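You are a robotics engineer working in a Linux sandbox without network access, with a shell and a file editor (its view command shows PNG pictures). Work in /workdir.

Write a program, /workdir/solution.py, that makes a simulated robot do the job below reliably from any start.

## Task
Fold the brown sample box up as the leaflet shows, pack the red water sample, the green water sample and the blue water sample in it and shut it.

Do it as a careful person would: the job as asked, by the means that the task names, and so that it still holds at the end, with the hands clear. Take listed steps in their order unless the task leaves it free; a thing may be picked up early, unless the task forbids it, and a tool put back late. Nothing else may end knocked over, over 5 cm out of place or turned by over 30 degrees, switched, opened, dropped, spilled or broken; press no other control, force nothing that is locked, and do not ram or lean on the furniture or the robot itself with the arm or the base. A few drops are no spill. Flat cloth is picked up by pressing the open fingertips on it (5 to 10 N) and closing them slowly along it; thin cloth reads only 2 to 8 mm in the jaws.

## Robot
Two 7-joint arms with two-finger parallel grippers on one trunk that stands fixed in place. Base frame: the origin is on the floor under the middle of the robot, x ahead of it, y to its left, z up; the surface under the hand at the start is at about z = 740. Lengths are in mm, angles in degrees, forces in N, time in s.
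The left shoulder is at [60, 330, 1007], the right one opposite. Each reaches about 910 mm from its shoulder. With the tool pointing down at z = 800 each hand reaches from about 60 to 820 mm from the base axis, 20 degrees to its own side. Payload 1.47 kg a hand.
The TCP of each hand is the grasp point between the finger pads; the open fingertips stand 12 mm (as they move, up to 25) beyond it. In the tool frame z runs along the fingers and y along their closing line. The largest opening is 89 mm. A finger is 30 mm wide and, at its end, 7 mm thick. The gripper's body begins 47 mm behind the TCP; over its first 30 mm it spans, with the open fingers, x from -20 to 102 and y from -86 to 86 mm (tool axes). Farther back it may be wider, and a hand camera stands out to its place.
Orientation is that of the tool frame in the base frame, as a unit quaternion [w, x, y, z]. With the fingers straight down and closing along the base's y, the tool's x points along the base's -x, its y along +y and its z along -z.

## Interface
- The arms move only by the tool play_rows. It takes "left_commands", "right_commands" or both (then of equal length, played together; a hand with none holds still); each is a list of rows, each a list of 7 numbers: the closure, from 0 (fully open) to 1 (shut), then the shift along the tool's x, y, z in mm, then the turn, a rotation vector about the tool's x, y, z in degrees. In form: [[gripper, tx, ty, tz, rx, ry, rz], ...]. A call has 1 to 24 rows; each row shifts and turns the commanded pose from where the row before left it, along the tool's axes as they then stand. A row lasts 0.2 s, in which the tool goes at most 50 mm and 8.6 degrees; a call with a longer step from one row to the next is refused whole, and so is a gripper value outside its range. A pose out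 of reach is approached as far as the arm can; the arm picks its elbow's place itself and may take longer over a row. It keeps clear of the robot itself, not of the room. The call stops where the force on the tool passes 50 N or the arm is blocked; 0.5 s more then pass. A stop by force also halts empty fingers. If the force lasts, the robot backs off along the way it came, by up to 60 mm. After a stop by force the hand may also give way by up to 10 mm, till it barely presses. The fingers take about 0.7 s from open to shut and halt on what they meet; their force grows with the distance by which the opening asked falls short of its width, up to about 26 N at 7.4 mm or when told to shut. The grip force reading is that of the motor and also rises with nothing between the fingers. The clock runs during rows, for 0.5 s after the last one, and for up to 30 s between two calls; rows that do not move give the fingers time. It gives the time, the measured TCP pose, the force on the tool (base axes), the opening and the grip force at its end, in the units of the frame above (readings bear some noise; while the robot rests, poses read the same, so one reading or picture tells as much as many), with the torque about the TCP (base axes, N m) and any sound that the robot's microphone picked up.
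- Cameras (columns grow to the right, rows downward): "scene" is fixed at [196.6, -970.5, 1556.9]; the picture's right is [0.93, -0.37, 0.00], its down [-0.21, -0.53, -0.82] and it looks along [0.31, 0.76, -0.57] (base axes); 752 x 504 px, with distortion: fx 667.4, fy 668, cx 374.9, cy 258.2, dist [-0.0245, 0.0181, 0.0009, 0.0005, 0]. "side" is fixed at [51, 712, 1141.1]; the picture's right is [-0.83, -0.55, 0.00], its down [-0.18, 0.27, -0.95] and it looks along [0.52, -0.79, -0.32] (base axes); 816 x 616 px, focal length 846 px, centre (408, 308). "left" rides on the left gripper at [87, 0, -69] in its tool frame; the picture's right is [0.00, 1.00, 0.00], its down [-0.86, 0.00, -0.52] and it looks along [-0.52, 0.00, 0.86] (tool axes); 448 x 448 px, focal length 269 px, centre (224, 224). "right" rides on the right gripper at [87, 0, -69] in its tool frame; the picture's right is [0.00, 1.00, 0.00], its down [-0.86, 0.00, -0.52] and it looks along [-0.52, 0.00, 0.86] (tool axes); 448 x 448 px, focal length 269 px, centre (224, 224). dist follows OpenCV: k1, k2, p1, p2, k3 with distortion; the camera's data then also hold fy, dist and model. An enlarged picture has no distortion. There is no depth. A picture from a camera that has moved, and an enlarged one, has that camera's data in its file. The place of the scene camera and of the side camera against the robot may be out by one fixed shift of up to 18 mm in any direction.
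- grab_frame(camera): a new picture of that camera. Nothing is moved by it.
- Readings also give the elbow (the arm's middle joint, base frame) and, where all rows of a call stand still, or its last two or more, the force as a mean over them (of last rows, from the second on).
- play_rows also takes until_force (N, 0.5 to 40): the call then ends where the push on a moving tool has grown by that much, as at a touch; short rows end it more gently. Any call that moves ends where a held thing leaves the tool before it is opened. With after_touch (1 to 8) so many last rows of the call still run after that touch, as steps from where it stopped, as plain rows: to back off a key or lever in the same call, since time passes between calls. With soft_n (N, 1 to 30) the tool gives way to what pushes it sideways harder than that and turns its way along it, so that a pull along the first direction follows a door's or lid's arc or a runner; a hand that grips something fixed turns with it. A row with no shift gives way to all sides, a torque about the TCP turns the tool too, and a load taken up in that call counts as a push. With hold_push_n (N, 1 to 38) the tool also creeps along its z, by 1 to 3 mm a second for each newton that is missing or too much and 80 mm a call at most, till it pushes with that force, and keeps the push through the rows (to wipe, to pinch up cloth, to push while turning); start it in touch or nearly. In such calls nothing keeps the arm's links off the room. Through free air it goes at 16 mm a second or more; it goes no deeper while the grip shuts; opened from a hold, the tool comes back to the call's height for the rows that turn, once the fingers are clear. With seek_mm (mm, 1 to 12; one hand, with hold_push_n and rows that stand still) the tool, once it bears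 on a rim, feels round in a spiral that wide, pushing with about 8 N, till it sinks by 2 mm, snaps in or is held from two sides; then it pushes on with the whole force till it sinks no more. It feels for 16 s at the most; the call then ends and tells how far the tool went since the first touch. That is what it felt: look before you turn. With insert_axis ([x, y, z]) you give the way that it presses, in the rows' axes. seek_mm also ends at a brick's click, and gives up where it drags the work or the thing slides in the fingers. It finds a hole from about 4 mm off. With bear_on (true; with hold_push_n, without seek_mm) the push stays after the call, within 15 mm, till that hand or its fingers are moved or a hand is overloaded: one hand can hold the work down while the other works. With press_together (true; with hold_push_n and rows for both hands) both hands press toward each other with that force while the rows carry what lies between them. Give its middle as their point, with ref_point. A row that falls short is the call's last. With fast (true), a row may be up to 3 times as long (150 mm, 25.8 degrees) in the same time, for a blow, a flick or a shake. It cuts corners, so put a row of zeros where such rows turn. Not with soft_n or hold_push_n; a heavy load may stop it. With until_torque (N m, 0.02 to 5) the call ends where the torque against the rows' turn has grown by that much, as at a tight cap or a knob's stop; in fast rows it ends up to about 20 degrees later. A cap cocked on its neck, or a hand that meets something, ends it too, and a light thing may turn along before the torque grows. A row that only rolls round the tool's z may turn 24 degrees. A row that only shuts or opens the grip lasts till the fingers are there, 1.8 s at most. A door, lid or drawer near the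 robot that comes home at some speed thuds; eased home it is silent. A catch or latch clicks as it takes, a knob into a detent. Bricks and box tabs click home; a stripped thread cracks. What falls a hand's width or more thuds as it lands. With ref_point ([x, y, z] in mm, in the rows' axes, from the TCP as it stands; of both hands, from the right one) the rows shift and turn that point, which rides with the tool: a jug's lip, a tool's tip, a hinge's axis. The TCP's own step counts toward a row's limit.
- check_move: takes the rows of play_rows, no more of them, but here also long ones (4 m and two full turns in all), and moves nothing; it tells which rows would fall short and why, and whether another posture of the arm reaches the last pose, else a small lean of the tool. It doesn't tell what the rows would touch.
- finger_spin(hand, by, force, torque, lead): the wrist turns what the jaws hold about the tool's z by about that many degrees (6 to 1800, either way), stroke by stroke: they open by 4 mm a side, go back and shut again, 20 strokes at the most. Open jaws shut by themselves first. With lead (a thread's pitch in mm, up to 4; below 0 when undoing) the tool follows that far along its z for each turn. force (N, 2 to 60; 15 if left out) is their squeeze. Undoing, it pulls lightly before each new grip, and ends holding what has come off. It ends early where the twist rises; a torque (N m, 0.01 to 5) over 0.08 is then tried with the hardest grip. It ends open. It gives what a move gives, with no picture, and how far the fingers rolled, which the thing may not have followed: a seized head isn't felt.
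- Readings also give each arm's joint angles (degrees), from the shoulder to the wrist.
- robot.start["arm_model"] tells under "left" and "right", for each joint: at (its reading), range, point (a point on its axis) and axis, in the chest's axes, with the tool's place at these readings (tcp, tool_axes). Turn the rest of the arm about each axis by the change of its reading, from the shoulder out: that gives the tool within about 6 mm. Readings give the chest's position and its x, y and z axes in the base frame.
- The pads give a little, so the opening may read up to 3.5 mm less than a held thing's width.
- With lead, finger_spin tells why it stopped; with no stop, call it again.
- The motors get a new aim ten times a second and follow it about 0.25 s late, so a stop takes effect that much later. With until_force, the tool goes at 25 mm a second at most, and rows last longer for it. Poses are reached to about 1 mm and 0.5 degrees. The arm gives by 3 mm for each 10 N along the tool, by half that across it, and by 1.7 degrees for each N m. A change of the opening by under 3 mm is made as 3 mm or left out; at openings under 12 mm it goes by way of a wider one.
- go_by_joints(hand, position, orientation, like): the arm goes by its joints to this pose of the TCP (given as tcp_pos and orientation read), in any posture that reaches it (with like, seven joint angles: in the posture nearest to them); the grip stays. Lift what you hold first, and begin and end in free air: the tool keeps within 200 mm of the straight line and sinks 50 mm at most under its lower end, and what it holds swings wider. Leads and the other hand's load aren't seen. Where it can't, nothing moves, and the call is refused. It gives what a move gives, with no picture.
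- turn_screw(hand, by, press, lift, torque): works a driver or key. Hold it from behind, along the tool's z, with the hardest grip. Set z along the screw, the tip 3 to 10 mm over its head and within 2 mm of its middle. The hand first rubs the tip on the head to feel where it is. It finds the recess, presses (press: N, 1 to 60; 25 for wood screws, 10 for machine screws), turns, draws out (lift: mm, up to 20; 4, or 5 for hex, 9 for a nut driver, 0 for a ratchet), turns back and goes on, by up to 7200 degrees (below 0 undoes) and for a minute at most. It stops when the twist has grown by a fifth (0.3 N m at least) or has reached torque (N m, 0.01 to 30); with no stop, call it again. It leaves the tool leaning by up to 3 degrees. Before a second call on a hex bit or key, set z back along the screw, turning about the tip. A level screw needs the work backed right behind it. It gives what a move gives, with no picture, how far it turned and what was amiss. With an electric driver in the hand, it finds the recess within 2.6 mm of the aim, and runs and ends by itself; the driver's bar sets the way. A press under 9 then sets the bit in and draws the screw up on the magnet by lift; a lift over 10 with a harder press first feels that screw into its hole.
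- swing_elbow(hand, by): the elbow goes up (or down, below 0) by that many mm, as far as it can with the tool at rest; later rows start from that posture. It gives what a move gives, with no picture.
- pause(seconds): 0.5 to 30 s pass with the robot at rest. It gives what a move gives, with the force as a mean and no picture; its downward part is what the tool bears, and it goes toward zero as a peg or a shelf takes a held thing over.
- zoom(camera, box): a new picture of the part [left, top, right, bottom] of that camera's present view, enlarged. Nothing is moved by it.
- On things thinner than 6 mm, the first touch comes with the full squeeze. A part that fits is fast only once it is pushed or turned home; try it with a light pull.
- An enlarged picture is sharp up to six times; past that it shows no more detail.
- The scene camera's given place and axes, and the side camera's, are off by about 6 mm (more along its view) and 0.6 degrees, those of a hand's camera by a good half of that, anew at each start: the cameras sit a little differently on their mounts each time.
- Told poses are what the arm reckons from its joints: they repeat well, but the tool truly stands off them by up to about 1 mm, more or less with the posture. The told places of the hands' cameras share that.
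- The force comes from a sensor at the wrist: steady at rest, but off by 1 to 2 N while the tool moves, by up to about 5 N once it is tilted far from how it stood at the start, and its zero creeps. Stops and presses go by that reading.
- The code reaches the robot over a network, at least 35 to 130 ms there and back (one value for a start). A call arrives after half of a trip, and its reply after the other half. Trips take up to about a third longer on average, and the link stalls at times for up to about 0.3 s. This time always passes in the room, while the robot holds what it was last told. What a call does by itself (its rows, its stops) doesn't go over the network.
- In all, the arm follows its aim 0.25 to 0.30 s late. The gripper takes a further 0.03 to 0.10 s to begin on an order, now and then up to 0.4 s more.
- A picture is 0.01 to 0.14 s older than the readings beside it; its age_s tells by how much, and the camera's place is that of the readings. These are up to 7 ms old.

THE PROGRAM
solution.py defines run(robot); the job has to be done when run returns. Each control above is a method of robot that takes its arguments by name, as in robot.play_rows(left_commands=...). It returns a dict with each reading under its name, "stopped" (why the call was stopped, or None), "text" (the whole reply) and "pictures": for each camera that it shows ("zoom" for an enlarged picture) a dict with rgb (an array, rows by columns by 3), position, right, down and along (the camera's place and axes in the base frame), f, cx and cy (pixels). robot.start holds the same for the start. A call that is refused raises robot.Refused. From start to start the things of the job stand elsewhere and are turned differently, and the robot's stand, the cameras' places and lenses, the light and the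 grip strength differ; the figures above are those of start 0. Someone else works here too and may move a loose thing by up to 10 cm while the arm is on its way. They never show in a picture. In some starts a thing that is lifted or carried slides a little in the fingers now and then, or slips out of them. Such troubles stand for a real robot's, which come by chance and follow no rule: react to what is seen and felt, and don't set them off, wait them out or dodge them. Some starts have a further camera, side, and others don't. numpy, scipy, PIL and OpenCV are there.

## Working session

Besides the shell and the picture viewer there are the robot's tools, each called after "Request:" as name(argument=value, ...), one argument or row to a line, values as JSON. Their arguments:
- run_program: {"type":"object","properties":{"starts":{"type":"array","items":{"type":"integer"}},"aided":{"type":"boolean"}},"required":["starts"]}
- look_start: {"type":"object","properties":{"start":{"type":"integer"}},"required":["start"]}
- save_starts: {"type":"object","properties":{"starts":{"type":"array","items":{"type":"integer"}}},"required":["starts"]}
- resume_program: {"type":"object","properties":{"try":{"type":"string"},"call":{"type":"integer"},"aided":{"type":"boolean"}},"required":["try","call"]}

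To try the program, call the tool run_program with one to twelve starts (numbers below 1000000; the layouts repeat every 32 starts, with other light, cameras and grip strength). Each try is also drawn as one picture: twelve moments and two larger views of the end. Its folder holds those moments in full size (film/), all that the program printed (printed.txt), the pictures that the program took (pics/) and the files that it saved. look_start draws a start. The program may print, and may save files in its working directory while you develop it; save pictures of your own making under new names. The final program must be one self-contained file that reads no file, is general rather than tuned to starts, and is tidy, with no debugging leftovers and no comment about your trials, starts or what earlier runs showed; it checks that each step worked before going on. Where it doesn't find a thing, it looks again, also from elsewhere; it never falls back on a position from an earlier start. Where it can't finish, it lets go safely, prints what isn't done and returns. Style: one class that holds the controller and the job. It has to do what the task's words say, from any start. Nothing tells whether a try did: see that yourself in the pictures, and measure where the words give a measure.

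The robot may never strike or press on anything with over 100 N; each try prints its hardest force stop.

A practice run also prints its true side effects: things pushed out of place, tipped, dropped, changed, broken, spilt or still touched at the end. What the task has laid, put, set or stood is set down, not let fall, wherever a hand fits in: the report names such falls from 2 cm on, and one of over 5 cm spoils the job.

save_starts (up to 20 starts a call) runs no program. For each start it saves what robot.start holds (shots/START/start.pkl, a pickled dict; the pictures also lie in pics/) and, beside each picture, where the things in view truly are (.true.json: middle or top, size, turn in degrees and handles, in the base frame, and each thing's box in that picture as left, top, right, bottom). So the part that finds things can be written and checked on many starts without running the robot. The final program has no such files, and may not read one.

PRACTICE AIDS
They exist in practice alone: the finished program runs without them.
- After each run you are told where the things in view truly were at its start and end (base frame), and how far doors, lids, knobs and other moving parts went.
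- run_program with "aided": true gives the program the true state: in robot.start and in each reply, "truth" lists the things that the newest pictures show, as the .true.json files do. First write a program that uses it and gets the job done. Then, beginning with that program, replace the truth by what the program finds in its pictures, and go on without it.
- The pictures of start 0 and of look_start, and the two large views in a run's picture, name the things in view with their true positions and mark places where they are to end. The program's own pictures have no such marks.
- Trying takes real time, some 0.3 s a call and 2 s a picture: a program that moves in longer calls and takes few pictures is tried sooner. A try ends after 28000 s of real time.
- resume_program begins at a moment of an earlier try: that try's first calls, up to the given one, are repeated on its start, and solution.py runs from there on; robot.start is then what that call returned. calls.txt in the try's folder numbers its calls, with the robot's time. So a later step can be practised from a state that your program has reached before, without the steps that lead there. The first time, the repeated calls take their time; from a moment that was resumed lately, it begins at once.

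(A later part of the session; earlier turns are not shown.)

```bash
cd /workdir && cat src/20_box.py src/25_see.py
```

```text
    # ---- The box as it stands. ----

    def at(self, x, y, z=0.0):
        """A point of the box frame in the base frame."""
        return vec(*self.centre, self.table) + self.way(x, y, z)

    def way(self, x, y, z=0.0):
        return x * level(self.yaw) + y * level(self.yaw + 90) + z * UP

    def frames(self, angles=None):
        """For each panel, the rotation and shift that take it from the flat blank to its place in the base frame."""
        angles = {**self.angles, **(angles or {})}
        bends = turn([vec(out[1], -out[0], 0) * angles.get(name, 0.0) for name, (_, _, out, _) in PANELS.items()])
        frames = {None: (turn(self.yaw * UP), self.at(0, 0, CARD / 2))}
        for (name, (parent, crease, _, _)), bend in zip(PANELS.items(), bends):
            (rotation, shift), pivot = frames[parent], vec(*crease, 0)
            frames[name] = rotation @ bend, shift + rotation @ (pivot - bend @ pivot)
        return np.array([frames[name][0] for name in PANELS]), np.array([frames[name][1] for name in PANELS])

    def placed(self, panels, points, angles=None):
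        """Where points of the numbered panels of the flat blank are now."""
        rotations, shifts = self.frames(angles)
        return np.einsum("nij,...nj->...ni", rotations[panels], points) + shifts[panels]

    def folded(self, name, x, y, angles=None):
        return self.placed([NAMES.index(name)], vec(x, y, 0)[None], angles)[0]

    def box_balls(self):
        """Small balls along the edges of the panels that stand off the table."""
        points = self.placed(RIM_PANEL, RIM_POINT)
        points = np.vstack([points[points[:, 2] > self.table + 10], vec(0, 0, 0)])
        return np.column_stack([points, np.full(len(points), 2.0)])

    def has_side_up(self):
        return any(self.angles.get(f"{side} side", 0.0) > 60 for side in SIDES)

    def headroom(self):
        """A height over the table at which a hand passes over everything on it."""
        return max(70.0, self.placed(RIM_PANEL, RIM_POINT)[:, 2].max() - self.table + 22)

    def outline(self):
        """The corners of the box as seen from above, a convex polygon."""
        return cv2.convexHull(self.placed(RIM_PANEL, RIM_POINT)[:, :2].astype(np.float32))[:, 0]

    @contextmanager
    def supposing(self, place=None, angles=None):
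        """For planning: as if the box stood at `place` (x, y, yaw), folded to `angles`."""
        true = self.centre, self.yaw, self.angles
        if place is not None:
            self.centre, self.yaw = vec(*place[:2]), place[2]
        self.angles = {**self.angles, **(angles or {})}
        try:
            yield
        finally:
            self.centre, self.yaw, self.angles = true

    # ---- Seeing, with the cameras on the hands. ----

    def view(self, hand, picture=None):
        """A picture, prepared for measuring; `clear` marks where the robot itself is not in the way."""
        picture = picture or self.robot.grab_frame(camera=hand)["pictures"][hand]
        logs = np.log(cv2.GaussianBlur(picture["rgb"].astype(np.float32), (0, 0), 0.7) + 10)
        view = SimpleNamespace(hand=hand, logs=logs, light=logs.mean(2), warmth=logs[..., 0] - logs[..., 2],
                               position=vec(*picture["position"]), f=picture["f"], middle=vec(picture["cx"], picture["cy"]) - 0.5,
                               axes=np.column_stack([picture[axis] for axis in ("right", "down", "along")]))
        view.clear = np.zeros_like(view.light)
        view.clear[3:-35, 3:-3] = 1
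        for side in HANDS:
            balls = self.arm_balls(self.pose(side), None if side == hand else self.forward(side, self.joints(side)[None])[2][0])
            for pixel, depth, radius in zip(self.project(view, balls[:, :3]), (balls[:, :3] - view.position) @ view.axes[:, 2], balls[:, 3]):
                if depth > 1.6 * radius + 20:
                    cv2.circle(view.clear, tuple(int(v) for v in pixel), int(view.f * (radius + 6) / (depth - 0.3 * radius)), 0, -1)
        return view

    def project(self, view, points):
        mount = self.mounts[view.hand]
        local = ((points - view.position) @ view.axes - mount[:3]) @ turn(mount[3:])
        return view.middle + view.f * local[..., :2] / np.maximum(local[..., 2:], 1.0)

    def from_above(self, view, image, height=0.0):
        """The image laid out on the level plane `height` over the table, cell by cell of the map."""
        return pick(image, self.project(view, np.dstack([MAP, np.full(MAP.shape[:2], self.table + height)])))

    def shape_in(self, view, angles=None):
        """The part of the picture that the box covers."""
        rotations, shifts = self.frames(angles)
        mask = np.zeros(view.light.shape, np.uint8)
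        for rotation, shift, (_, _, _, outline) in zip(rotations, shifts, PANELS.values()):
            for z in (-1.0, 1.0):
                corners = self.project(view, np.array([(x, y, z) for x, y in outline]) @ rotation.T + shift)
                cv2.fillPoly(mask, [np.clip(corners * 16, -1e6, 1e6).astype(np.int32)], 1, shift=4)
        return mask.astype(np.float32)

    def contour(self, view):
        """The box's outline against its surroundings: panel numbers, flat points, pixels and outward directions."""
        faces = RIM_POINT + np.multiply.outer((-CARD / 2, CARD / 2), UP)[:, None]
        low, high, ahead = self.project(view, self.placed(RIM_PANEL, np.array([*faces, faces[0] + RIM_WAY])))
        across = (ahead - low)[:, ::-1] * (1, -1)
        across /= np.linalg.norm(across, axis=1, keepdims=True) + 1e-9
        mask, found = self.shape_in(view), []
        for outward in (across, -across):
            upper = (np.sum((high - low) * outward, 1) > 0)[:, None]
            pixels = np.where(upper, high, low)
            good = (pick(mask, pixels + 2 * outward) + pick(mask, pixels + 5 * outward) < 0.2) & (pick(mask, pixels - 2 * outward) > 0.5)
            good &= pick(view.clear, pixels + 4 * outward) * pick(view.clear, pixels - 4 * outward) > 0.9
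            found.append((RIM_PANEL[good], np.where(upper, faces[1], faces[0])[good], pixels[good], outward[good]))
        return [np.concatenate(parts) for parts in zip(*found)]

    @staticmethod
    def edge_near(view, pixels, outward, reach):
        """How far out from each pixel the card ends, and how plainly."""
        offsets = np.arange(-reach - 1.5, reach + 1.6, 0.5)
        lines = pixels[:, None] + offsets[None, :, None] * outward[:, None]
        aside = outward[:, None, ::-1] * (1, -1)
        warmth, light = (sum(pick(image, lines + k * aside) for k in (-1, 0, 1)) / 3 for image in (view.warmth, view.light))
        steps = warmth[:, :-4] - warmth[:, 4:] + 0.3 * np.abs(light[:, :-4] - light[:, 4:])
        best, rows = 1 + np.argmax(steps[:, 1:-1], 1), np.arange(len(pixels))
        before, peak, after = (steps[rows, best + k] for k in (-1, 0, 1))
        fine = np.clip(0.5 * (after - before) / np.maximum(2 * peak - before - after, 1e-6), -1, 1)
        return offsets[best + 2] + 0.5 * fine, peak

    def fit_box(self, views, loose=(), calibrate=False):
        """Moves the model of the box onto its outline in the views; returns the share of the outline that is confirmed.

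        The `loose` creases may bend too. To `calibrate` is to fit the cameras' mounts and the table's height as well."""
        def adopt(values):
            self.centre, self.yaw = values[:2], values[2]
            self.angles.update(zip(loose, values[3:]))
            if calibrate:
                self.table, self.mounts = values[-13], dict(zip(HANDS, values[-12:].reshape(2, 6)))

        def misfit(values):
            adopt(values)
            errors = [weights * np.sum((self.project(view, self.placed(panels, points)) - targets) * outward, 1)
                      for view, panels, points, targets, outward, weights in matches]
            return np.concatenate(errors + [(values - first) / spread])

        first = vec(*self.centre, self.yaw, *(self.angles.get(name, 0.0) for name in loose))
        spread = vec(10, 10, 3, *[4] * len(loose))
        if calibrate:
            first = np.concatenate([first, [self.table], *self.mounts.values()])
            spread = np.concatenate([spread, [0.5], *[(2, 2, 2, 0.25, 0.25, 0.25)] * 2])
        values = first
        for reach in (9, 5, 3):
            matches = []
            for view in views:
                panels, points, pixels, outward = self.contour(view)
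                offsets, strength = self.edge_near(view, pixels, outward, reach)
                matches.append((view, panels, points, pixels + offsets[:, None] * outward, outward, np.clip(strength / 0.2, 0, 1)))
            values = optimize.least_squares(misfit, values, loss="soft_l1" if reach > 5 else "cauchy", f_scale=0.7,
                                            x_scale=spread, max_nfev=8).x
            adopt(values)
        return self.agreement(views)

    def agreement(self, views):
        """The share of the expected outline that the views show, in the direction in which it is least."""
        hits, total = np.zeros(2), np.full(2, 6.0)
        for view in views:
            panels, points, pixels, outward = self.contour(view)
            offsets, strength = self.edge_near(view, pixels, outward, 5)
            spots = self.placed(panels, points)
            for k, way in enumerate((self.way(1, 0), self.way(0, 1))):
                shift = self.project(view, spots + way) - pixels
                share = np.sum(shift * outward, 1) ** 2 / (np.sum(shift ** 2, 1) + 1e-9)
                hits[k] += share @ ((np.abs(offsets) < 2) & (strength > 0.05))
                total[k] += share.sum()
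        return float((hits / total).min())

    def search_box(self, views, turns):
        """Tries the box's outline at every place of the map, turned by each of `turns`, and adopts the best."""
        slopes = []
        for view in views:
            slope = slope_of(cv2.GaussianBlur(self.from_above(view, view.warmth), (0, 0), 0.8))
            slope *= (cv2.erode(self.from_above(view, view.clear), np.ones((5, 5))) > 0.9)[..., None]
            slopes.append(cv2.GaussianBlur(slope / (np.linalg.norm(slope, axis=2, keepdims=True) + 0.02), (0, 0), 1.0))
        best, half = (-np.inf,), 85
        for self.yaw in self.yaw + np.asarray(turns):
            score = 0
            for view, slope in zip(views, slopes):
                rays = self.placed(RIM_PANEL, RIM_POINT) - view.position
                spots = view.position[:2] + rays[:, :2] * (self.table - view.position[2]) / rays[:, 2:] - self.centre
                shape = np.zeros((2 * half + 1,) * 2, np.float32)
                for number in range(len(PANELS)):
                    cv2.fillPoly(shape, [((spots[RIM_PANEL == number] / CELL + half) * 16).astype(np.int32)], 1, shift=4)
                rim = slope_of(cv2.morphologyEx(shape, cv2.MORPH_CLOSE, np.ones((3, 3))))
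                score = score + sum(cv2.filter2D(slope[..., k], -1, rim[..., k], borderType=cv2.BORDER_CONSTANT) for k in (0, 1))
            cell = np.unravel_index(np.argmax(score), score.shape)
            best = max(best, (score[cell], *MAP[cell], wrap(self.yaw)))
        self.centre, self.yaw = vec(*best[1:3]), best[3]

    def sample_match(self, view, tint, centres, angle, floor, spread):
        """For a sample at each of the centres, the share of its outline across which its colour fades, within `spread` mm."""
        points = SAMPLE_POINTS @ turn(angle * UP).T + vec(*centres.mean(0), self.table + floor)
        corners = self.project(view, points)
        hull = cv2.convexHull(corners.astype(np.float32), returnPoints=False)[:, 0]
        hull = np.append(hull, hull[0])
        edges = np.diff(corners[hull], axis=0)
        lengths = np.linalg.norm(edges, axis=1) + 1e-6
        marks = np.interp(np.linspace(0, lengths.sum(), 40, endpoint=False), [0, *np.cumsum(lengths)], range(len(hull)))
        edge, part = marks.astype(int), (marks % 1)[:, None]
        rim = (1 - part) * points[hull[edge]] + part * points[hull[edge + 1]]
        outward = (edges / lengths[:, None])[edge, ::-1] * (1, -1) * (1 + spread * view.f / np.linalg.norm(points[0] - view.position))
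        pixels = self.project(view, rim + np.pad(centres - centres.mean(0), ((0, 0), (0, 1)))[:, None])
        steps = (pick(tint, pixels - outward) - pick(tint, pixels + outward)) * (pick(view.clear, pixels + outward) > 0.9)
        return np.mean(steps / (np.abs(steps) + 0.15), 1)

    def fit_sample(self, tinted, centre, angles, floor, reach):
        """(Match, centre, heading) of the best fitting sample within `reach` of the centre, in pairs of a view and its tint."""
        shifts = np.linspace(-reach, reach, 17)
        centres = centre + np.array(list(itertools.product(shifts, shifts)))
        matches = np.array([[self.sample_match(view, tint, centres, angle, floor, reach / 10) for angle in angles] for view, tint in tinted])
        match = np.sort(matches, 0)[len(tinted) // 2:].mean(0)
        row, column = np.unravel_index(np.argmax(match), match.shape)
        return match.max(), centres[column], wrap(angles[row])

    def sight_sample(self, views, colour, floor=0.0):
        """(Centre, heading of the cap) of a sample that lies `floor` over the table, or None if the views don't show it."""
        tinted, guesses = [], []
        for view in views:
            red, green, blue = view.logs.transpose(2, 0, 1)
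            tint = {"red": np.minimum(red - green - 0.6, red - green - 1.5 * (green - blue) - 0.2),
                    "green": np.minimum(green - red - 0.2, green - blue - 0.1),
                    "blue": np.minimum(blue - red - 0.4, blue - green - 0.2)}[colour]
            size = 2 + int(7 * view.f / (view.position[2] - self.table))
            tinted.append((view, cv2.morphologyEx(np.minimum(tint, 0.2), cv2.MORPH_CLOSE, np.ones((size | 1,) * 2))))
            labels, _ = ndimage.label(cv2.morphologyEx(np.uint8(tinted[-1][1] * view.clear > 0), cv2.MORPH_OPEN, np.ones((3, 3))))
            sizes = np.bincount(labels.ravel())[1:]
            for label in 1 + np.argsort(-sizes)[:min(3, np.sum(sizes > 25))]:
                ray = view.axes @ vec(*(np.argwhere(labels == label).mean(0)[::-1] - view.middle), view.f)
                spot = view.position + ray * (self.table + floor + 20 - view.position[2]) / ray[2]
                if unit(ray)[2] < -0.4 and self.on_table(spot) > -20:
                    guesses.append(self.fit_sample(tinted[-1:], spot[:2], np.arange(0, 360, 15), floor, 36.0))
        fits = [self.fit_sample(tinted, centre, angle + np.add.outer((0, 180), np.arange(-12, 13, 2)).ravel(), floor, 8.0)
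                for _, centre, angle in sorted(guesses, key=lambda guess: -guess[0])[:3]]
        match, centre, angle = max(fits, key=lambda fit: fit[0], default=(0.0, None, None))
        return (centre, angle) if match > 0.3 else None

    def edge_cells(self, view):
        """The cells of the map where the view shows an edge beside box and samples, its slope, and whether it is brown on white."""
        clear = cv2.erode(self.from_above(view, view.clear * (1 - self.shape_in(view))), np.ones((5, 5))) > 0.9
        for centre, _ in self.samples.values():
            clear &= np.linalg.norm(MAP - centre, axis=2) > 55
        light, warmth = (slope_of(self.from_above(view, cv2.GaussianBlur(image, (0, 0), 0.8))) for image in (view.light, view.warmth))
        slope = light + warmth * np.sign(np.sum(light * warmth, 2, keepdims=True))
        edge = clear & (np.linalg.norm(slope, axis=2) > 0.04)
        drawn = (np.linalg.norm(warmth, axis=2) > 0.05) & (np.sum(light * warmth, 2) < -0.004)
        return MAP[edge], slope[edge], drawn[edge]

    def on_table(self, points):
        """How far the points lie within the table's edges."""
        points = np.asarray(points)[..., :2]
        return np.min([limit - points @ normal for normal, limit in self.borders] + [np.full(points.shape[:-1], 999.0)], 0)

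    def off_leaflet(self, points):
        """How far the points lie before the leaflet, which leans back from its foot."""
        if self.leaflet is None:
            return np.full(len(points), 999.0)
        normal, foot = self.leaflet
        heights = points[:, 2] - self.table
        return np.maximum((foot - points[:, :2] @ normal) * cos(25) + heights * sin(25), heights - 280)

    @staticmethod
    def line_votes(spots, slopes, angles):
        """How much edge lies along each straight line, by the heading of its normal and its distance in cells."""
        votes = []
        for angle in angles:
            weights = np.abs(slopes @ level(angle)[:2]) - 3 * np.abs(slopes @ level(angle + 90)[:2])
            cells = np.clip(spots @ level(angle)[:2] / CELL + 0.5, 0, 160).astype(int)
            votes.append(np.bincount(cells, np.clip(weights / 0.06, 0, 1) * (cells > 15), 161)[:160])
        votes = ndimage.uniform_filter1d(np.array(votes), 3) * CELL
        return votes - ndimage.uniform_filter1d(votes, 15)

    def find_table(self, edges):
        """Finds the table's edges beside the box and before it: long straight lines on which the views agree."""
        self.borders, angles = [], np.arange(70, 291)
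        while len(self.borders) < 5:
            votes = np.array([self.line_votes(spots[inside] - self.centre, slopes[inside], angles)
                              for spots, slopes, _ in edges for inside in [self.on_table(spots) > 14]])
            support = votes.sum(0) - votes.max(0)
            index, far = np.unravel_index(np.argmax(support), support.shape)
            if support.max() < 260:
                return
            normal = level(angles[index])[:2]
            self.borders.append((normal, far * CELL + normal @ self.centre))

    def find_leaflet(self, edges):
        """Finds the largest patch of drawings on the table, and the line along its foot."""
        def cells(spots):
            return tuple(np.round((spots - MAP[0, 0]) / CELL).astype(int).T[::-1])

        marks = np.concatenate([spots[drawn & (self.on_table(spots) > 20)] for spots, _, drawn in edges])
        density = np.zeros(MAP.shape[:2])
        np.add.at(density, cells(marks), 1)
        labels, _ = ndimage.label(ndimage.gaussian_filter(density, 5) > 0.06)
        sizes = np.bincount(labels[cells(marks)], minlength=2)[1:]
        self.leaflet = None
        if sizes.max() > 100:
            patch = labels == 1 + np.argmax(sizes)
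            marks = marks[patch[cells(marks)]]
            angles = heading(marks.mean(0) - self.centre) + np.arange(-50, 51)
            patch = ndimage.binary_dilation(patch, iterations=5)
            sharpness = sum(np.sum(self.line_votes(spots[near] - self.centre, slopes[near], angles) ** 2, 1)
                            for spots, slopes, _ in edges for near in [patch[cells(spots)] & (self.on_table(spots) > 20)])
            normal = level(angles[np.argmax(sharpness)])[:2]
            self.leaflet = normal, np.percentile(marks @ normal, 2) - 15
```

```bash
cd /workdir && cat src/30_fold.py src/40_lid.py
```

```text
    # ---- Folding: one hand bears on the blank while the other works. ----

    @staticmethod
    def step(options, holds, force, work, helps=None, held=None):
        """A step: the working hand's options, the poses from which the other hand may bear down with `force`, and
        `work(hand, option's index)`. `helps` lists for each option how the other hand may join in at its end;
        that hand then holds only during the first `held` poses."""
        return SimpleNamespace(options=options, holds=holds, force=force, work=work, helps=helps, held=held)

    def step_for(self, name):
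        s = SIDES.get(name.split()[0])
        if name.endswith("side"):
            return self.raise_panel(name, 163.0, 12.0, [self.at(-s * x, 0) for x in (60, 45, 30)])
        if name.endswith("wing"):
            return self.raise_panel(name, 165.0, 8.0, [self.at(-s * x, 186) for x in (60, 45, 30)])
        if name == "flap":
            return self.raise_panel(name, 100.0, 8.0, [self.at(0, y) for y in (128, 140)])
        if name.endswith("ear"):
            return self.fold_ear(name)
        return {"inner wall": self.crease_inner, "front wall": self.raise_front, "wall top": self.latch_front,
                "back wall": self.raise_lid, "lid": self.shut_lid}[name]()

    @staticmethod
    def tip_pose(point, away, lean, camera):
        """The shut hand, leaning `away`, with the lowest edge of its tip at `point`."""
        corner = (FINGER_HALF if camera % 180 == 0 else FINGER_THICK) * (cos(lean) * away - sin(lean) * UP) * (lean > 0)
        return grip_pose(point - corner, tool_axes(heading(away) + camera, lean * away), 0.0)

    def hold_options(self, points, away, leans=(0, 20, 40), cameras=(0, 90, 180, 270)):
        """Poses of the shut hand just over the given points of the blank, leaning `away` more or less."""
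        return [[self.tip_pose(point + (CARD + 4.0) * UP, away, lean, camera)]
                for point, lean, camera in itertools.product(points, leans, cameras)]

    # A lane is the upright plane in which a hand works: (point under the crease, way out to the edge, hand's axes).

    @staticmethod
    def lanes(crease, out):
        """The hand may have its camera to either side."""
        return [(crease, out, tool_axes(heading(out) + camera)) for camera in (90, 270)]

    @staticmethod
    def pad_pose(lane, u, z, lean=6.0, opening=70.0):
        """The open hand, leaning outwards, with the lower end of its outer pad at (u, z)."""
        crease, out, axes = lane
        tilt = turn(np.cross(UP, lean * out))
        low = (FINGER_HALF - 3.0) * abs(axes[2, 0]) * (tilt @ UP)
        return grip_pose(crease + u * out + z * UP + low, tilt @ axes, opening, out)

    def push_pose(self, lane, lengths, angles, lean, opening, inset=10.0):
        """The outer pad behind a row of panels at the given angles, its tip `inset` short of the free edge."""
        def along(angle):
            return vec(cos(angle), sin(angle))

        slopes = np.cumsum(angles)
        face = max(slopes[-1], 90.0 - lean)
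        edge = CARD / 2 * (along(90) + along(slopes[-1] - 90)) + sum(n * along(a) for n, a in zip(lengths, slopes))
        normal = along(face - 90)
        clear = -min(normal @ (across * along(-lean) + up * along(90 - lean)) for across, up in ((0, 1.4), (2, 0), (7, 0)))
        snug = np.interp(slopes[-1], [40, 70], [2.0, 0.0]) * along(slopes[-1])
        return self.pad_pose(lane, *(edge - snug - inset * along(face) + clear * normal), lean, opening)

    @staticmethod
    def stages(table, steps):
        """Values between the rows of a table, changing by at most `steps` at a time."""
        table = np.array(table, float)
        rows = [table[0]]
        for a, b in zip(table, table[1:]):
            rows += list(np.linspace(a, b, int(np.ceil(np.max(np.abs(b - a) / steps))) + 1)[1:])
        return rows

    def catch_edge(self, hand, lane, reach, clear=7.0, angle=45.0, grip=12.0):
        """Lifts a flat panel by the pad's friction on its edge; returns the lane, corrected by what was felt."""
        crease, out, axes = lane
        for _ in range(3):
            self.move(hand, [self.pad_pose(lane, reach + clear, 5)])
            if not self.touch(hand, -9 * UP, 2.0):
                raise Trouble("there is no table beside the edge of the card")
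            floor = self.pose(hand)[0][2] - self.pad_pose(lane, 0, 0)[0][2]
            floor += 0.8 if floor < -0.7 else -0.4
            free, depth = self.force(hand), 4.5
            for _ in range(5):
                self.move(hand, [self.pad_pose(lane, reach - depth, floor)], 3.0)
                push = (self.force(hand) - free) @ out
                if push > BITE - 2.0:
                    break
                depth += 0.7 * (BITE - push)
            edge = (self.pose(hand)[0] - self.pad_pose(lane, 0, 0)[0]) @ out
            give = np.clip((edge - reach + depth) / max(push, 1.0), 0.5, 1.0)
            lifted = []
            for a in np.arange(5.0, angle + 1, 5.0):
                load = turn(vec(0, 0, a)) @ vec(np.interp(a, [0, 15], [BITE, grip]), -np.interp(a, [0, 10, 40], [0, 2.5, 4]), 0)
                lifted.append(self.pad_pose(lane, edge - reach * (1 - cos(a)) - give * load[0],
                                            floor + reach * sin(a) - GIVE_ALONG * load[1]))
            self.stroke(hand, lifted)
            if (self.force(hand) - free) @ out > 1.8:
                return crease + (edge - reach + 1.6) * out + floor * UP, out, axes
            self.move(hand, [self.pad_pose(lane, reach + clear + 3, reach * sin(angle) + 4)], 12.0)
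        raise Trouble("the edge of the card cannot be lifted")

    def push_panel(self, hand, lane, reach, track):
        """Lets a lifted edge go, brings the pad down outside it and in behind it, and pushes it along the track."""
        point, axes, opening = track[0]
        self.move(hand, [self.pad_pose(lane, reach + 10, max(0.8 * reach, self.aim[hand][0][2] - self.pad_pose(lane, 0, -3)[0][2]))], 12.0)
        self.move(hand, [(point + 14 * lane[1] + 12 * UP, axes, opening), (point + 10 * lane[1], axes, opening)], 9.0)
        self.move(hand, track[:1], 4.0)
        self.stroke(hand, track[1:])

    def raise_panel(self, name, angle, dwell, hold_points):
        """Takes a side, a wing or the flap by its edge and holds it bent over to `angle`, since card springs back."""
        _, crease, out, outline = PANELS[name]
        reach, start = max((np.array(outline) - crease) @ out), self.angles.get(name, 0.0)
        lanes = self.lanes(self.at(*crease), self.way(*out))

        def bend(lane):
            table = [(np.degrees(np.arcsin(12.5 / reach)), 15, 70), (50, 18, 60), (100, 18, 30), (angle, 10 if angle < 150 else 4, 30)]
            rows = [row for row in self.stages(table, [8, 6, 10]) if row[0] > min(start, 90) - 25]
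            return [self.push_pose(lane, [reach], row[:1], *row[1:]) for row in rows]

        def work(hand, index):
            lane = lanes[index] if start > 20 else self.catch_edge(hand, lanes[index], reach)
            track = bend(lane)
            self.push_panel(hand, lane, reach, track)
            self.wait(dwell)
            self.move(hand, track[:-11:-2], 15.0)

        options = [[self.pad_pose(lane, reach + 7, 60 if start > 20 else 5), self.pad_pose(lane, reach + 14, 14), *bend(lane)[::-7]]
                   for lane in lanes]
        aways = [turn(aside * UP) @ -self.way(*out) for aside in ((0,) if self.has_side_up() else (0, -70, 70))]
        return self.step(options, [hold for away in aways for hold in self.hold_options(hold_points, away)], HOLD, work)

    def fold_ear(self, name, angle=162.0):
        """Sweeps an ear round its crease until it nearly lies on the side."""
        side, end, _ = name.split()
        s, t = SIDES[side], 1 if end == "back" else -1
        slope, tip = 1 / np.tan(np.radians(self.angles[side + " side"])), 18.0
        start = min(self.angles.get(name, 0.0), 0.0)
        inward, onward = self.way(-s, 0), self.way(0, t)
        frames = [tool_axes(self.yaw + camera) for camera in (0, 180)]

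        def pose(psi, axes, clear=0.0):
            hinge = self.at(s * (HALF_X + (tip - CARD / 2) * slope + clear), t * EAR_HINGE, tip)
            along, normal = cos(psi) * onward + sin(psi) * inward, sin(psi) * onward - cos(psi) * inward
            corner = sum(size * axis * np.tanh(8 * axis @ normal) for size, axis in ((FINGER_HALF, axes[:, 0]), (7.0, axes[:, 1])))
            return grip_pose(hinge + np.interp(psi, [0, 120, 160], [30, 30, 38]) * along + CARD / 2 * normal + corner, axes, 0.0)

        def work(hand, index):
            self.move(hand, [pose(psi, frames[index]) for psi in np.linspace(start, angle, 14)], 9.0)
            self.wait(2.0)
            self.move(hand, [pose(psi, frames[index]) for psi in np.linspace(angle, 70, 6)], 15.0)

        options = [[pose(start, axes, 14 + 27 * max(slope, 0)), pose(90, axes), pose(angle, axes)] for axes in frames]
        holds = self.hold_options([self.at(0, y) for y in (140, 180, 220)], self.way(0, 1))
        if t > 0:
            holds += self.hold_options([self.at(0, -35)], self.way(0, -1))
        return self.step(options, holds, 15.0, work)

    def crease_inner(self):
        """Creases the inner wall alone. The pad slides down on its edge, which keeps the wall top flat on the table."""
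        out, reach = self.way(0, -1), 42.0
        lanes = self.lanes(self.at(0, -116.5), out)

        def bend(lane):
            table = [(62, 0, 70, 9), (80, -8, 70, 15), (100, -10, 60, 18), (135, -10, 50, 20), (160, 0, 50, 16)]
            return [self.push_pose(lane, [reach], row[:1], *row[1:]) for row in self.stages(table, [6, 4, 10, 3])]

        def work(hand, index):
            lane = self.catch_edge(hand, lanes[index], reach, grip=14.0)
            track = bend(lane)
            self.stroke(hand, track)
            self.wait(6.0)
            self.move(hand, [track[-6], self.pad_pose(lane, 5, 24, -8, 60), self.pad_pose(lane, 24, 36, 0)], 12.0)

        options = [[self.pad_pose(lane, reach + 7, 5), *bend(lane)[::-6]] for lane in lanes]
        return self.step(options, self.hold_options([self.at(0, y) for y in (35, 50)], -out), HOLD, work)

    def raise_front(self):
        """Takes the front wall by the creased corner and raises it."""
        out, reach = self.way(0, -1), 51.0
        lanes = self.lanes(self.at(0, -HALF_Y), out)

        def bend(lane):
            return [self.push_pose(lane, [reach], row[:1], *row[1:]) for row in self.stages([(15, 15, 70), (50, 20, 80), (96, 22, 80)], 8.0)]

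        def work(hand, index):
            lane = self.catch_edge(hand, lanes[index], reach, clear=24.0)
            track = bend(lane)
            self.push_panel(hand, lane, reach, track)
            self.wait(4.0)
            self.move(hand, track[:2:-2], 15.0)
            self.move(hand, [self.shifted(hand, 15 * out + 25 * UP)], 25.0)

        options = [[self.pad_pose(lane, reach + 24, 5), *bend(lane)[::-5]] for lane in lanes]
        return self.step(options, self.hold_options([self.at(0, y) for y in (35, 50)], -out), HOLD, work)

    def await_slack(self, hand, pose):
        """Gives card that binds the time to slide, so that the hand gets near the pose without forcing it."""
        for _ in range(4):
            if np.linalg.norm(self.pose(hand)[0] - pose[0]) < 9 and self.pose(hand)[2] < max(pose[2], 7) + 5:
                return
            self.wait(2.0)
        if np.linalg.norm(self.force(hand)) > 22 or self.pose(hand)[2] > pose[2] + 22:
            raise Trouble("the inner wall binds")

    def latch_front(self):
        """Pinches the inner wall against the front wall; the other hand then presses the tabs into their slots."""
        out = self.way(0, -1)
        plans = list(itertools.product(self.lanes(self.at(0, -HALF_Y), out), (-45, 45)))
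        tilts = list(itertools.product((50, 90), (20, 35, 50), (0, 90, 180, 270)))

        def pinch(lane, x):
            table = [(40, 22, 20, FULL_OPEN), (20, 26, 28, FULL_OPEN), (1.5, 38, 36, FULL_OPEN), (1.5, 38, 36, 42),
                     (1.5, 30, 30, 40), (1.5, 18, 24, 35), (1.5, 13, 15, 27), (1.5, 12, 6, 16), (1.5, 12, 0, 2)]
            lane = (lane[0] + self.way(x, 0), out, turn(-20.0 * np.sign(x) * out) @ lane[2])
            track = [self.pad_pose(lane, *row) for row in self.stages(table, [6, 4, 5, 7])]
            return [(track[0][0] + 15 * out + 65 * UP, *track[0][1:]), *track]

        def presses(x):
            return [[self.tip_pose(self.at(-1.2 * x, -62.5, 56), self.way(-np.sign(x) * sin(aside), cos(aside)), lean, camera)]
                    for aside, lean, camera in tilts]

        def work(hand, index):
            track, presser = pinch(*plans[index]), HANDS[hand == "left"]
            self.move(hand, track[1:2], 20.0)
            self.stroke(hand, track[2:-12])
            for k in range(-12, 0, 3):
                self.stroke(hand, track[k:][:3])
                self.await_slack(hand, track[k:][2])
            options = presses(plans[index][1])
            margins = vec(*self.beside(presser, options, hand, self.pose(hand)))
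            if margins.max() < -3:
                raise Trouble("there is no room for the second hand")
            costs = self.efforts(presser, options) + [(90 - aside) / 4 for aside, _, _ in tilts]
            press = options[np.argmax(np.where(margins > 0, margins - costs, margins - 50))][0]
            self.travel({presser: press}, 65.0)
            self.move(presser, [(press[0] + (self.pose(hand)[0] - track[-1][0]) @ out * out, *press[1:])], 10.0)
            self.touch(presser, -14 * UP, 3.0)
            clicks = 0
            for _ in range(10):
                room = SEAT - self.force(presser)[2]
                if clicks > 1 or room < 2:
                    break
                self.move(presser, [self.shifted(presser, -min(3.5, GIVE_ALONG * room) * UP)], 2.0)
                clicks += self.heard("click")
            self.stroke(hand, [self.pose(hand)[:2] + (24.0,)])
            self.move(presser, [self.shifted(presser, 20 * UP)], 10.0)

        options = [[track[0], *track[::-9][::-1]] for track in (pinch(*plan) for plan in plans)]
        helps = [presses(x) for _, x in plans]
        return self.step(options, self.hold_options([self.at(0, y) for y in (35, 50)], -out), HOLD, work, helps)

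    # ---- The lid. The holding hand bears on the middle sample. ----

    def lid_holds(self):
        return self.hold_options([self.at(0, -12, SAMPLE)], self.way(0, -1), (50,), (0,))

    def raise_lid(self):
        """Lifts the lid by a wing, then pushes it over so that it stays upright."""
        out = self.way(0, 1)
        rising = self.stages([(8, 3), (30, 9), (90, 12), (90, 45)], 6.0)
        plans = list(itertools.product(SIDES, (0, 180)))

        def lift(side, camera):
            track = []
            for back, lid in np.linspace((0, 0), (45, 14), 13):
                point = self.folded(f"{side} wing", SIDES[side] * (LID_HALF + 13), 190, {"back wall": back, "lid": lid})
                track.append(grip_pose(point, tool_axes(self.yaw + 90 + camera, (25 - back - lid) * out), 0.0))
            return track

        def push(camera, back, lid, inset=18.0):
            slope = back + lid
            lean = np.interp(slope, [70, 110], [20, 35])
            face = max(slope, 90 - lean)
            corner = self.folded("lid", 0, FLAP_HINGE, {"back wall": back, "lid": lid})
            point = corner + (2.0 * sin(face) - inset * cos(face)) * out - (CARD / 2 * cos(face) + inset * sin(face)) * UP
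            return grip_pose(point + FINGER_HALF * (cos(lean) * out - sin(lean) * UP), tool_axes(self.yaw + 90 + camera, lean * out), 0.0)

        def work(hand, index):
            track = lift(*plans[index])
            self.set_opening(hand, 0.0)
            self.stroke(hand, track[1:])
            self.move(hand, track[:4:-1])
            self.set_opening(hand, 36.0)
            self.move(hand, [self.shifted(hand, 55 * UP)], 15.0)
            track = [push(plans[index][1], *row) for row in rising]
            point, axes, opening = track[0]
            self.move(hand, [(point + 45 * out + 90 * UP, axes, opening), (point + 40 * out, axes, opening)], 20.0)
            self.move(hand, track[:1], 6.0)
            self.stroke(hand, track[1:])
            self.wait(8.0)
            self.move(hand, track[:-14:-2], 20.0)
            self.move(hand, [self.shifted(hand, 30 * out + 30 * UP)])

        options = []
        for plan in plans:
            track, (point, axes, opening) = lift(*plan), push(plan[1], *rising[0])
            options.append([track[0][:2] + (36.0,), *track[4::4], (point + 40 * out, axes, opening),
                            *(push(plan[1], *row) for row in rising[::-4])])
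        return self.step(options, self.lid_holds(), 14.0, work)

    def clamp_pose(self, camera, back, lid, opening=85.0):
        """The open hand behind the lid: its inner fingertip presses the lid, its outer pad ends behind the back wall."""
        out, slope = self.way(0, 1), back + lid
        hinge = self.folded("lid", 0, LID_HINGE, {"back wall": back})
        along, normal = cos(slope) * out + sin(slope) * UP, sin(slope) * out - cos(slope) * UP
        lean = min(np.interp(slope, [90, 130], [34, 30]), np.degrees(np.arcsin(min(1.0, (14 + 80 * sin(max(slope, 90))) / opening))))
        across = cos(lean) * out - sin(lean) * UP
        clear = CARD / 2 + max(0.0, FINGER_THICK * across @ normal)
        reach = np.interp(slope, [90, 150], [100, 80])
        if slope > 150:
            reach = min(84.0, (self.at(0, HALF_Y + 1.0) - hinge - clear * normal - opening * across) @ out / cos(slope))
        point = hinge + reach * along + clear * normal
        return grip_pose(point, tool_axes(self.yaw + 90 + camera, lean * out), opening, -out)

    def tuck_pose(self, lid, flap, beyond, lean=8.0):
        """The shut hand in front of the lid, the inner edge of its tip on the flap's outer face or `beyond` it."""
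        out, face = self.way(0, 1), 91.0 + lid + flap
        point = self.folded("flap", 0, FLAP_HINGE + 22.0, {"back wall": 91.0, "lid": lid, "flap": flap})
        point = point + (CARD / 2 - beyond) * (sin(face) * out - cos(face) * UP)
        return grip_pose(point - FINGER_HALF * (cos(lean) * out + sin(lean) * UP), tool_axes(self.yaw - 90, -lean * out), 0.0)

    def shut_lid(self):
        """One hand brings the lid down while the other bends the flap in behind the front wall, where it wedges."""
        out, cameras = self.way(0, 1), (90, 270)
        upright, lowered = self.stages([(50, 25), (90, 25), (91, 38)], 5.0), self.stages([(91, 38), (91, 68)], 5.0)
        ready = self.tuck_pose(68, 50, -10)

        def entry(pose, shift):
            return pose[0] + shift * out, *pose[1:]

        def work(hand, index):
            camera, other = cameras[index], HANDS[hand == "left"]
            self.move(hand, [self.clamp_pose(camera, *row) for row in upright], 15.0)
            retreat = [self.tip_pose(self.at(0, y, z), -out, lean, 0) for y, z, lean in ((-15, 40, 50), (-45, 56, 42), (-95, 62, 24))]
            self.move(other, retreat + [entry(ready, -40)], 25.0)
            self.bearing.discard(other)
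            if not self.settle([other]):
                self.move(other, [entry(ready, -40)])
            self.stroke(hand, [self.clamp_pose(camera, *row) for row in lowered[1:]])
            self.move(other, [ready], 15.0)
            self.stroke(other, [self.tuck_pose(68, flap, beyond) for flap, beyond in np.linspace((52, 0), (102, TUCK), 12)])
            for lid, flap in np.linspace((68, 102), (75.5, 97), 4)[1:]:
                if self.play({hand: [self.clamp_pose(camera, 91, lid)], other: [self.tuck_pose(lid, flap, TUCK)]}):
                    raise Trouble("the flap does not go in")
            self.move(other, [self.shifted(other, -15 * out + 3 * UP)], 4.0)
            self.move(other, [self.shifted(other, -30 * out + 40 * UP)], 15.0)
            self.stroke(hand, [self.clamp_pose(camera, 91, lid) for lid in np.linspace(79, 92, 8)])
            self.wait(3.0)
            self.move(hand, [self.shifted(hand, 5 * out + 8 * UP), self.shifted(hand, 10 * out + 70 * UP)], 8.0)

        options = [[entry(self.clamp_pose(camera, *upright[0]), 35),
                    *(self.clamp_pose(camera, *row) for row in ((70, 25), (91, 38), (91, 92), (91, 55), (91, 68)))]
                   for camera in cameras]
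        tucks = [[entry(ready, -40), self.tuck_pose(68, 102, TUCK)]]
        return self.step(options, self.lid_holds(), 14.0, work, [tucks] * 2, held=3)
```

```bash
cd /workdir && cat src/50_samples.py src/60_place.py src/70_job.py src/90_run.py
```

```text
    # ---- The samples. ----

    def loose_samples(self):
        return [colour for colour in SLOTS if colour not in self.packed]

    def sample_balls(self, colours):
        return np.array([(*(self.samples[colour][0] + k * level(self.samples[colour][1])[:2]), self.table + SAMPLE / 2, 16.0)
                         for colour in colours for k in (-23, 0, 23)]).reshape(-1, 4)

    def holding(self, grip, centre, angle, floor=0.0, opening=None):
        """The pose in which the hand has a lying sample in the given grip: (camera's heading from its axis, lean)."""
        camera, lean = grip
        width = SAMPLE_LENGTH if camera % 180 else SAMPLE
        axes = tool_axes(angle + camera, -lean * level(angle + camera))
        depth = (SAMPLE / 2 - max(9.0, 5 + FINGER_HALF * sin(lean))) / cos(lean)
        point = grip_pose(vec(*centre, self.table + floor + SAMPLE / 2) + depth * axes[:, 2], axes, width)[0]
        return point, axes, width if opening is None else min(width + opening, FULL_OPEN)

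    def choose_carry(self, colour, places, cameras):
        """The best hand, grip and jaw opening to take a sample to one of the places (centre, heading, floor), or None."""
        obstacles = np.vstack([self.box_balls(), self.sample_balls(set(SLOTS) - {colour})])
        for gap, margin in ((24.0, 2.5), (12.0, 2.5), (8.0, 6.0)):
            plans = list(itertools.product(itertools.product(cameras, (0, 20, 35)), range(len(places))))
            options = [[self.holding(grip, *self.samples[colour], opening=gap), self.holding(grip, *places[k])]
                       for grip, k in plans]
            choice = self.choose_one(options, [obstacles - (0, 0, 0, margin)],
                                     [0.15 * lean + 4 * (camera % 180 > 0) + 0.2 * k for (camera, lean), k in plans])
            if choice:
                grip, k = plans[choice.index]
                return choice.hand, grip, gap, places[k]
        return None

    def carry(self, colour, places, cameras=(0, 180)):
        """Takes a sample, after a close look at it, and sets it down on one of the places; tells whether it arrived."""
        for _ in range(4):
            plan = self.choose_carry(colour, places, cameras)
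            if plan is None:
                return False
            hand, grip, gap, place = plan
            other = HANDS[hand == "left"]
            centre, angle = self.samples[colour]
            self.travel({hand: self.holding(grip, centre, angle, opening=30.0), other: self.rest_pose(other)}, self.headroom() + 15)
            sighting = self.sight_sample([self.view(hand)], colour)
            if sighting is None:
                self.find_samples([colour])
                continue
            self.samples[colour] = sighting[0], angle + wrap(2 * (sighting[1] - angle)) / 2
            if np.linalg.norm(self.samples[colour][0] - centre) < 12 and abs(self.samples[colour][1] - angle) < 15:
                break
        else:
            raise Trouble(f"the {colour} sample cannot be seen from close by")
        pick, put = self.holding(grip, *self.samples[colour], opening=gap), self.holding(grip, *place, opening=-8.0)
        self.move(hand, [self.raised(pick, self.headroom())])
        self.move(hand, [pick], 15.0)
        self.set_opening(hand, put[2])
        if self.pose(hand)[2] < put[2] + 3:
            raise Trouble(f"the {colour} sample is not between the fingers")
        self.carrier = hand
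        self.travel({hand: put}, self.headroom() - 8, gentle=True)
        if self.pose(hand)[2] < put[2] + 3:
            raise Trouble(f"the {colour} sample slipped out")
        self.samples[colour] = vec(*place[0]), place[1]
        if not self.touch(hand, put[0] - self.aim[hand][0] + 12 * UP, 6.0, 10.0):
            self.touch(hand, -16 * UP, 3.0)
        self.set_opening(hand, put[2] + 15)
        self.carrier = None
        self.lift_off([hand])
        return True

    def park(self, colour, path):
        """Lays a sample aside: on free table, within easy reach, and clear of the box on its path and of the work on it."""
        with self.supposing(path[-1], dict.fromkeys(PANELS, 0.0)):
            elbow_room = [self.at(x, y)[:2] for x in (-165, 165) for y in (-50, 220)] + [self.at(0, y)[:2] for y in (-200, 320)]
            keep_out = cv2.convexHull(np.float32([*self.outline(), *elbow_room]))[:, 0]
        spots = MAP[::8, ::8].reshape(-1, 2)
        others = distance.cdist(spots, [self.samples[other][0] for other in SLOTS if other != colour]).min(1)
        reach = distance.cdist(spots, [(60, 330), (60, -330)]).min(1)
        room = np.min([self.on_table(spots) - 45, self.off_leaflet(np.column_stack([spots, np.full(len(spots), self.table)])) - 70,
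                       outside(keep_out, spots) - 45, outside(self.swept(path), spots) - 55, others - 90,
                       660 - reach, reach - 260, spots[:, 0] - 230], 0)
        way = np.linalg.norm(spots - self.samples[colour][0], axis=1)
        order = [k for k in np.argsort(0.03 * way - np.minimum(room, 20)) if room[k] > -15]
        for batch in (order[:2], order[2:40:8]):
            places = [(spots[k], angle, 0.0) for k in batch for angle in (0, 90, 180, 270)]
            if places and self.carry(colour, places, (0, 90, 180, 270)):
                return
        raise Trouble(f"the {colour} sample cannot be laid aside")

    def in_slot(self, colour):
        offset = vec(*(self.samples[colour][0] - self.centre), 0)
        return (abs(offset @ self.way(1, 0) - SLOTS[colour]) < 9 and abs(offset @ self.way(0, 1) - 4) < 20
                and abs(cos(self.samples[colour][1] - self.yaw)) < sin(15))

    def pack(self, colour):
        """Lays a sample into its place in the box, lengthwise from front to back."""
        def places():
            return [(self.at(SLOTS[colour], 4)[:2], self.yaw + end, CARD) for end in (90, -90)]

        if not self.carry(colour, places()):
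            self.park(colour, [None])
            if not self.carry(colour, places()):
                raise Trouble(f"the {colour} sample cannot be brought to the box")

    # ---- Where the box should stand, so that both hands can work on it. ----

    def ease(self, index, place=None):
        """The margin with which the hands could do a step of those to do, with the box at `place`."""
        with self.supposing(place, {panel: angle for name in self.todo[:index] for panel, angle in FOLDS[name].items()}):
            choice = self.choose_pair(self.step_for(self.todo[index]))
        return choice.margin if choice else 0.0

    def steps_doable(self, place, margin, first=0):
        return next((k for k in range(first, len(self.todo)) if self.ease(k, place) <= margin), len(self.todo))

    def standing_room(self, place):
        """How far the box's floor lies within the table's edges, and its outline before the leaflet."""
        with self.supposing(place):
            floor = [self.at(x, y) for x in (-HALF_X, HALF_X) for y in (-HALF_Y, HALF_Y)]
            outline = self.outline()
        return vec(self.on_table(floor).min(), self.off_leaflet(np.column_stack([outline, np.full(len(outline), self.table)])).min())

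    def swept(self, path):
        """The convex polygon that the box covers on its way along the path."""
        corners = []
        for place in path:
            with self.supposing(place):
                corners.append(self.outline())
        return cv2.convexHull(np.vstack(corners))[:, 0]

    def in_the_way(self, path):
        """The samples on the table that the box would meet on the path."""
        loose = self.loose_samples()
        gaps = np.full(3 * len(loose), np.inf)
        for place in path[1:]:
            gaps = np.minimum(gaps, outside(self.swept([place]), self.sample_balls(loose)[:, :2]))
        now = outside(self.outline(), self.sample_balls(loose)[:, :2])
        return [colour for colour, near in zip(loose, (gaps < np.minimum(now - 2, 20)).reshape(-1, 3)) if near.any()]

    def drag_tracks(self, path):
        """The ways in which a hand can have the box by a standing side all along the path."""
        tracks = []
        for (side, s), camera in itertools.product(SIDES.items(), (90, 270)):
            angle = self.angles.get(f"{side} side", 0.0)
            if angle > 60:
                track = []
                for place in path:
                    with self.supposing(place):
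                        track.append(grip_pose(self.folded(f"{side} side", s * (HALF_X + 15), 0), tool_axes(self.yaw + camera), 0.0))
                tracks.append([track[0][:2] + (22 + 90 * max(cos(angle), 0),), *track])
        return tracks

    def drag_path(self, goal):
        """A path on which the box can be slid to the goal: turning first, meanwhile or last; or None."""
        start = vec(*self.centre, self.yaw)
        goal = vec(*goal[:2], self.yaw + wrap(goal[2] - self.yaw))
        least, paths = np.minimum(self.standing_room(start) - 3, 10), []
        for corner in ((start + goal) / 2, vec(*goal[:2], start[2]), vec(*start[:2], goal[2])):
            path = self.stages([start, corner, goal], [12, 12, 4])
            if all((self.standing_room(place) > least).all() for place in path[::2]):
                paths.append((len(self.in_the_way(path[::-3][::-1])), len(paths), path))
        for _, _, path in sorted(paths):
            if self.choose_one(self.drag_tracks([path[0], *path[::-5][::-1]])):
                return path
        return None

    def better_place(self):
        """The path to a place at which more of the next steps can be done than here, as many as possible; or None."""
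        ranked = []
        for place in itertools.product(range(380, 621, 30), range(-210, 151, 30), range(-180, 180, 30)):
            swing = abs(wrap(place[2] - self.yaw))
            if swing < 135 and (self.standing_room(place) > (15, 20)).all():
                crowd = len(self.in_the_way([None, place]))
                ranked.append((np.linalg.norm(place[:2] - self.centre) / 60 + swing / 30 + 2 * crowd, place))
        best, most, hard = None, self.steps_doable(None, 2.0), []
        for _, place in sorted(ranked):
            if most == len(self.todo):
                break
            failed = next((k for k in dict.fromkeys([*hard, *range(most, -1, -1)]) if self.ease(k, place) <= 5.0), None)
            if failed is not None:
                hard = [failed] + [k for k in hard if k != failed][:2]
            elif path := self.drag_path(place):
                best, most = path, self.steps_doable(place, 5.0, most + 1)
        return best

    def drag(self, path):
        """Clears the way, takes the box by a standing side and slides it along the path."""
        for colour in self.in_the_way(path):
            self.park(colour, path)
        tracks = self.drag_tracks(path)
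        choice = self.choose_one(tracks)
        if choice is None:
            raise Trouble("no hand can slide the box")
        hand, other, before = choice.hand, HANDS[choice.hand == "left"], vec(*self.centre, self.yaw)
        self.hover({hand: tracks[choice.index][0], other: self.rest_pose(other)}, [hand])
        track = self.drag_tracks(path + np.linspace(vec(*self.centre, self.yaw) - before, 0, len(path)))[choice.index]
        self.move(hand, track[:1], 15.0)
        self.set_opening(hand, 0.0)
        self.stroke(hand, track[2:])
        self.set_opening(hand, track[0][2])
        self.centre, self.yaw = path[-1][:2], path[-1][2]
        self.lift_off([hand])

    # ---- Finding things, and the job itself. ----

    def look(self, viewpoint, spot=None, height=300.0):
        """Both hands' views of a spot (the middle of the box, unless given) from high above."""
        ahead, aside, spin = VIEWPOINTS[viewpoint % len(VIEWPOINTS)]
        x, y = np.clip(self.outline().mean(0) if spot is None else spot, (400, -130), (560, 130))
        self.travel({hand: (vec(x + ahead, y - s * aside, self.table + height + 15), tool_axes(-s * spin), FULL_OPEN)
                     for hand, s in SIDES.items()})
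        self.raise_elbows()
        return [self.view(hand) for hand in HANDS]

    def note_samples(self, views, colours):
        """Notes where the views show these samples; returns those that they don't show."""
        sightings = {colour: self.sight_sample(views, colour) for colour in colours}
        self.samples.update({colour: sighting for colour, sighting in sightings.items() if sighting})
        return [colour for colour in colours if not sightings[colour]]

    def find_samples(self, colours):
        """Looks from one place after another until the samples are found."""
        spots = [self.samples[colours[0]][0]] * 3 if colours[0] in self.samples else []
        for viewpoint, spot in enumerate(spots + [(560, 130), (560, -130), (400, 130), (400, -130)] * 2):
            colours = self.note_samples(self.look(viewpoint, spot), colours)
            if not colours:
                return
        raise Trouble(f"the {colours[0]} sample cannot be found")

    def survey(self):
        """Finds the blank, the samples, the table's edges and the leaflet."""
        views = [self.view(hand, self.robot.start["pictures"][hand]) for hand in HANDS]
        for spot in ((500, -30), (540, 60), (460, -100)):
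            for viewpoint in (1, 2, 0):
                views += self.look(viewpoint, spot, 320.0)
            self.table, self.mounts = TABLE, {hand: np.zeros(6) for hand in HANDS}
            self.search_box(views, range(0, 360, 4))
            if self.fit_box(views, calibrate=True) > 0.7:
                break
            views = []
        else:
            raise Trouble("the blank cannot be found")
        missing = self.note_samples(views, list(SLOTS))
        edges = [self.edge_cells(view) for view in views]
        self.find_table(edges)
        self.find_leaflet(edges)
        if missing:
            self.find_samples(missing)

    def hover(self, goals, hands):
        """Brings the hands over their goals and corrects the box's place by a close look with the given hands."""
        self.travel(goals)
        centre, yaw = self.centre, self.yaw
        if self.fit_box([self.view(hand) for hand in hands]) < 0.5:
            self.centre, self.yaw = centre, yaw
            self.check_box(())
            if np.linalg.norm(self.centre - centre) > 8 or abs(self.yaw - yaw) > 3:
                raise Trouble("the box has been moved")
            self.travel(goals)

    def check_box(self, loose):
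        """Looks at the whole box, and measures its place and the angles of the `loose` creases."""
        views = self.look(0)
        self.fit_box(views, loose)
        self.note_samples(views, self.loose_samples())

    def make_way(self):
        """Slides the box to where more of the next steps can be done, if there is such a place."""
        path = self.has_side_up() and self.better_place()
        if path:
            self.drag(path)
            self.check_box(())

    def fold(self, name):
        """One try at the next step."""
        if self.ease(0) <= 2.0:
            self.make_way()
        step = self.step_for(name)
        choice = self.choose_pair(step)
        if choice is None:
            raise Trouble(f"the hands cannot both reach the {name}")
        for colour in self.loose_samples():
            if gap_between(choice.balls, self.sample_balls([colour])) < 6:
                self.park(colour, [None])
        self.hover({choice.worker: step.options[choice.index][0], choice.holder: step.holds[choice.hold][0]}, HANDS)
        step = self.step_for(name)
        hold = step.holds[choice.hold][0]
        self.move(choice.holder, [hold], 30.0)
        self.bear_down(choice.holder, step.force)
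        self.centre = self.centre + 0.5 * (self.pose(choice.holder)[0] - hold[0])[:2]
        step = self.step_for(name)
        self.move(choice.worker, step.options[choice.index][:1], 30.0)
        step.work(choice.worker, choice.index)
        self.angles.update(FOLDS[name])
        self.lift_off(HANDS)

    def is_folded(self, name):
        self.check_box(tuple(FOLDS[name]))
        return all(self.angles[panel] > angle - 14 for panel, angle in FOLDS[name].items())

    def let_go(self):
        """Sets down what is carried, opens what is shut on something and lifts both hands clear."""
        for hand in HANDS:
            self.resync(hand)
            if hand == self.carrier and self.pose(hand)[2] > self.aim[hand][2] + 3:
                self.touch(hand, (self.table + 10 - self.aim[hand][0][2]) * UP, 3.0, 4.0)
            if hand not in self.bearing and self.reading[hand + "_gripper_force"] > 8:
                self.set_opening(hand, min(self.pose(hand)[2] + 14, FULL_OPEN))
        self.carrier = None
        for hand in sorted(HANDS, key=self.bearing.__contains__):
            self.lift_off([hand])

    def insist(self, what, attempt, done):
        """Tries until a look shows that it is done."""
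        for _ in range(4):
            try:
                attempt()
            except (Trouble, self.robot.Refused) as trouble:
                print(f"While trying to {what}: {trouble}.")
                self.let_go()
            if done():
                return
        raise Trouble(f"could not {what}")

    def do_job(self):
        self.survey()
        if self.ease(1) > self.ease(0):
            self.todo[:2] = self.todo[1::-1]
        self.go_on()

    def go_on(self):
        while self.todo:
            name = self.todo[0]
            if len(self.todo) == len(FOLDS) - 1 or name == "back wall":
                self.insist("slide the box", self.make_way, lambda: True)
            for colour in self.loose_samples() if name == "back wall" else ():
                self.insist(f"pack the {colour} sample", lambda: self.pack(colour), lambda: self.is_packed(colour))
                self.packed.add(colour)
            self.insist(f"fold the {name}", lambda: self.fold(name), lambda: self.is_folded(name))
            self.todo.pop(0)

    def is_packed(self, colour):
        self.check_box(())
        return self.in_slot(colour)

    def run(self):
        try:
            self.do_job()
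            print("The box is folded, packed and shut.")
        except (Trouble, self.robot.Refused) as trouble:
            print(f"Not done: {trouble}.")
        try:
            self.let_go()
            self.travel({hand: self.rest_pose(hand) for hand in HANDS})
        except (Trouble, self.robot.Refused) as trouble:
            print(f"The hands stay where they are: {trouble}.")


def run(robot):
    BoxPacker(robot).run()
```

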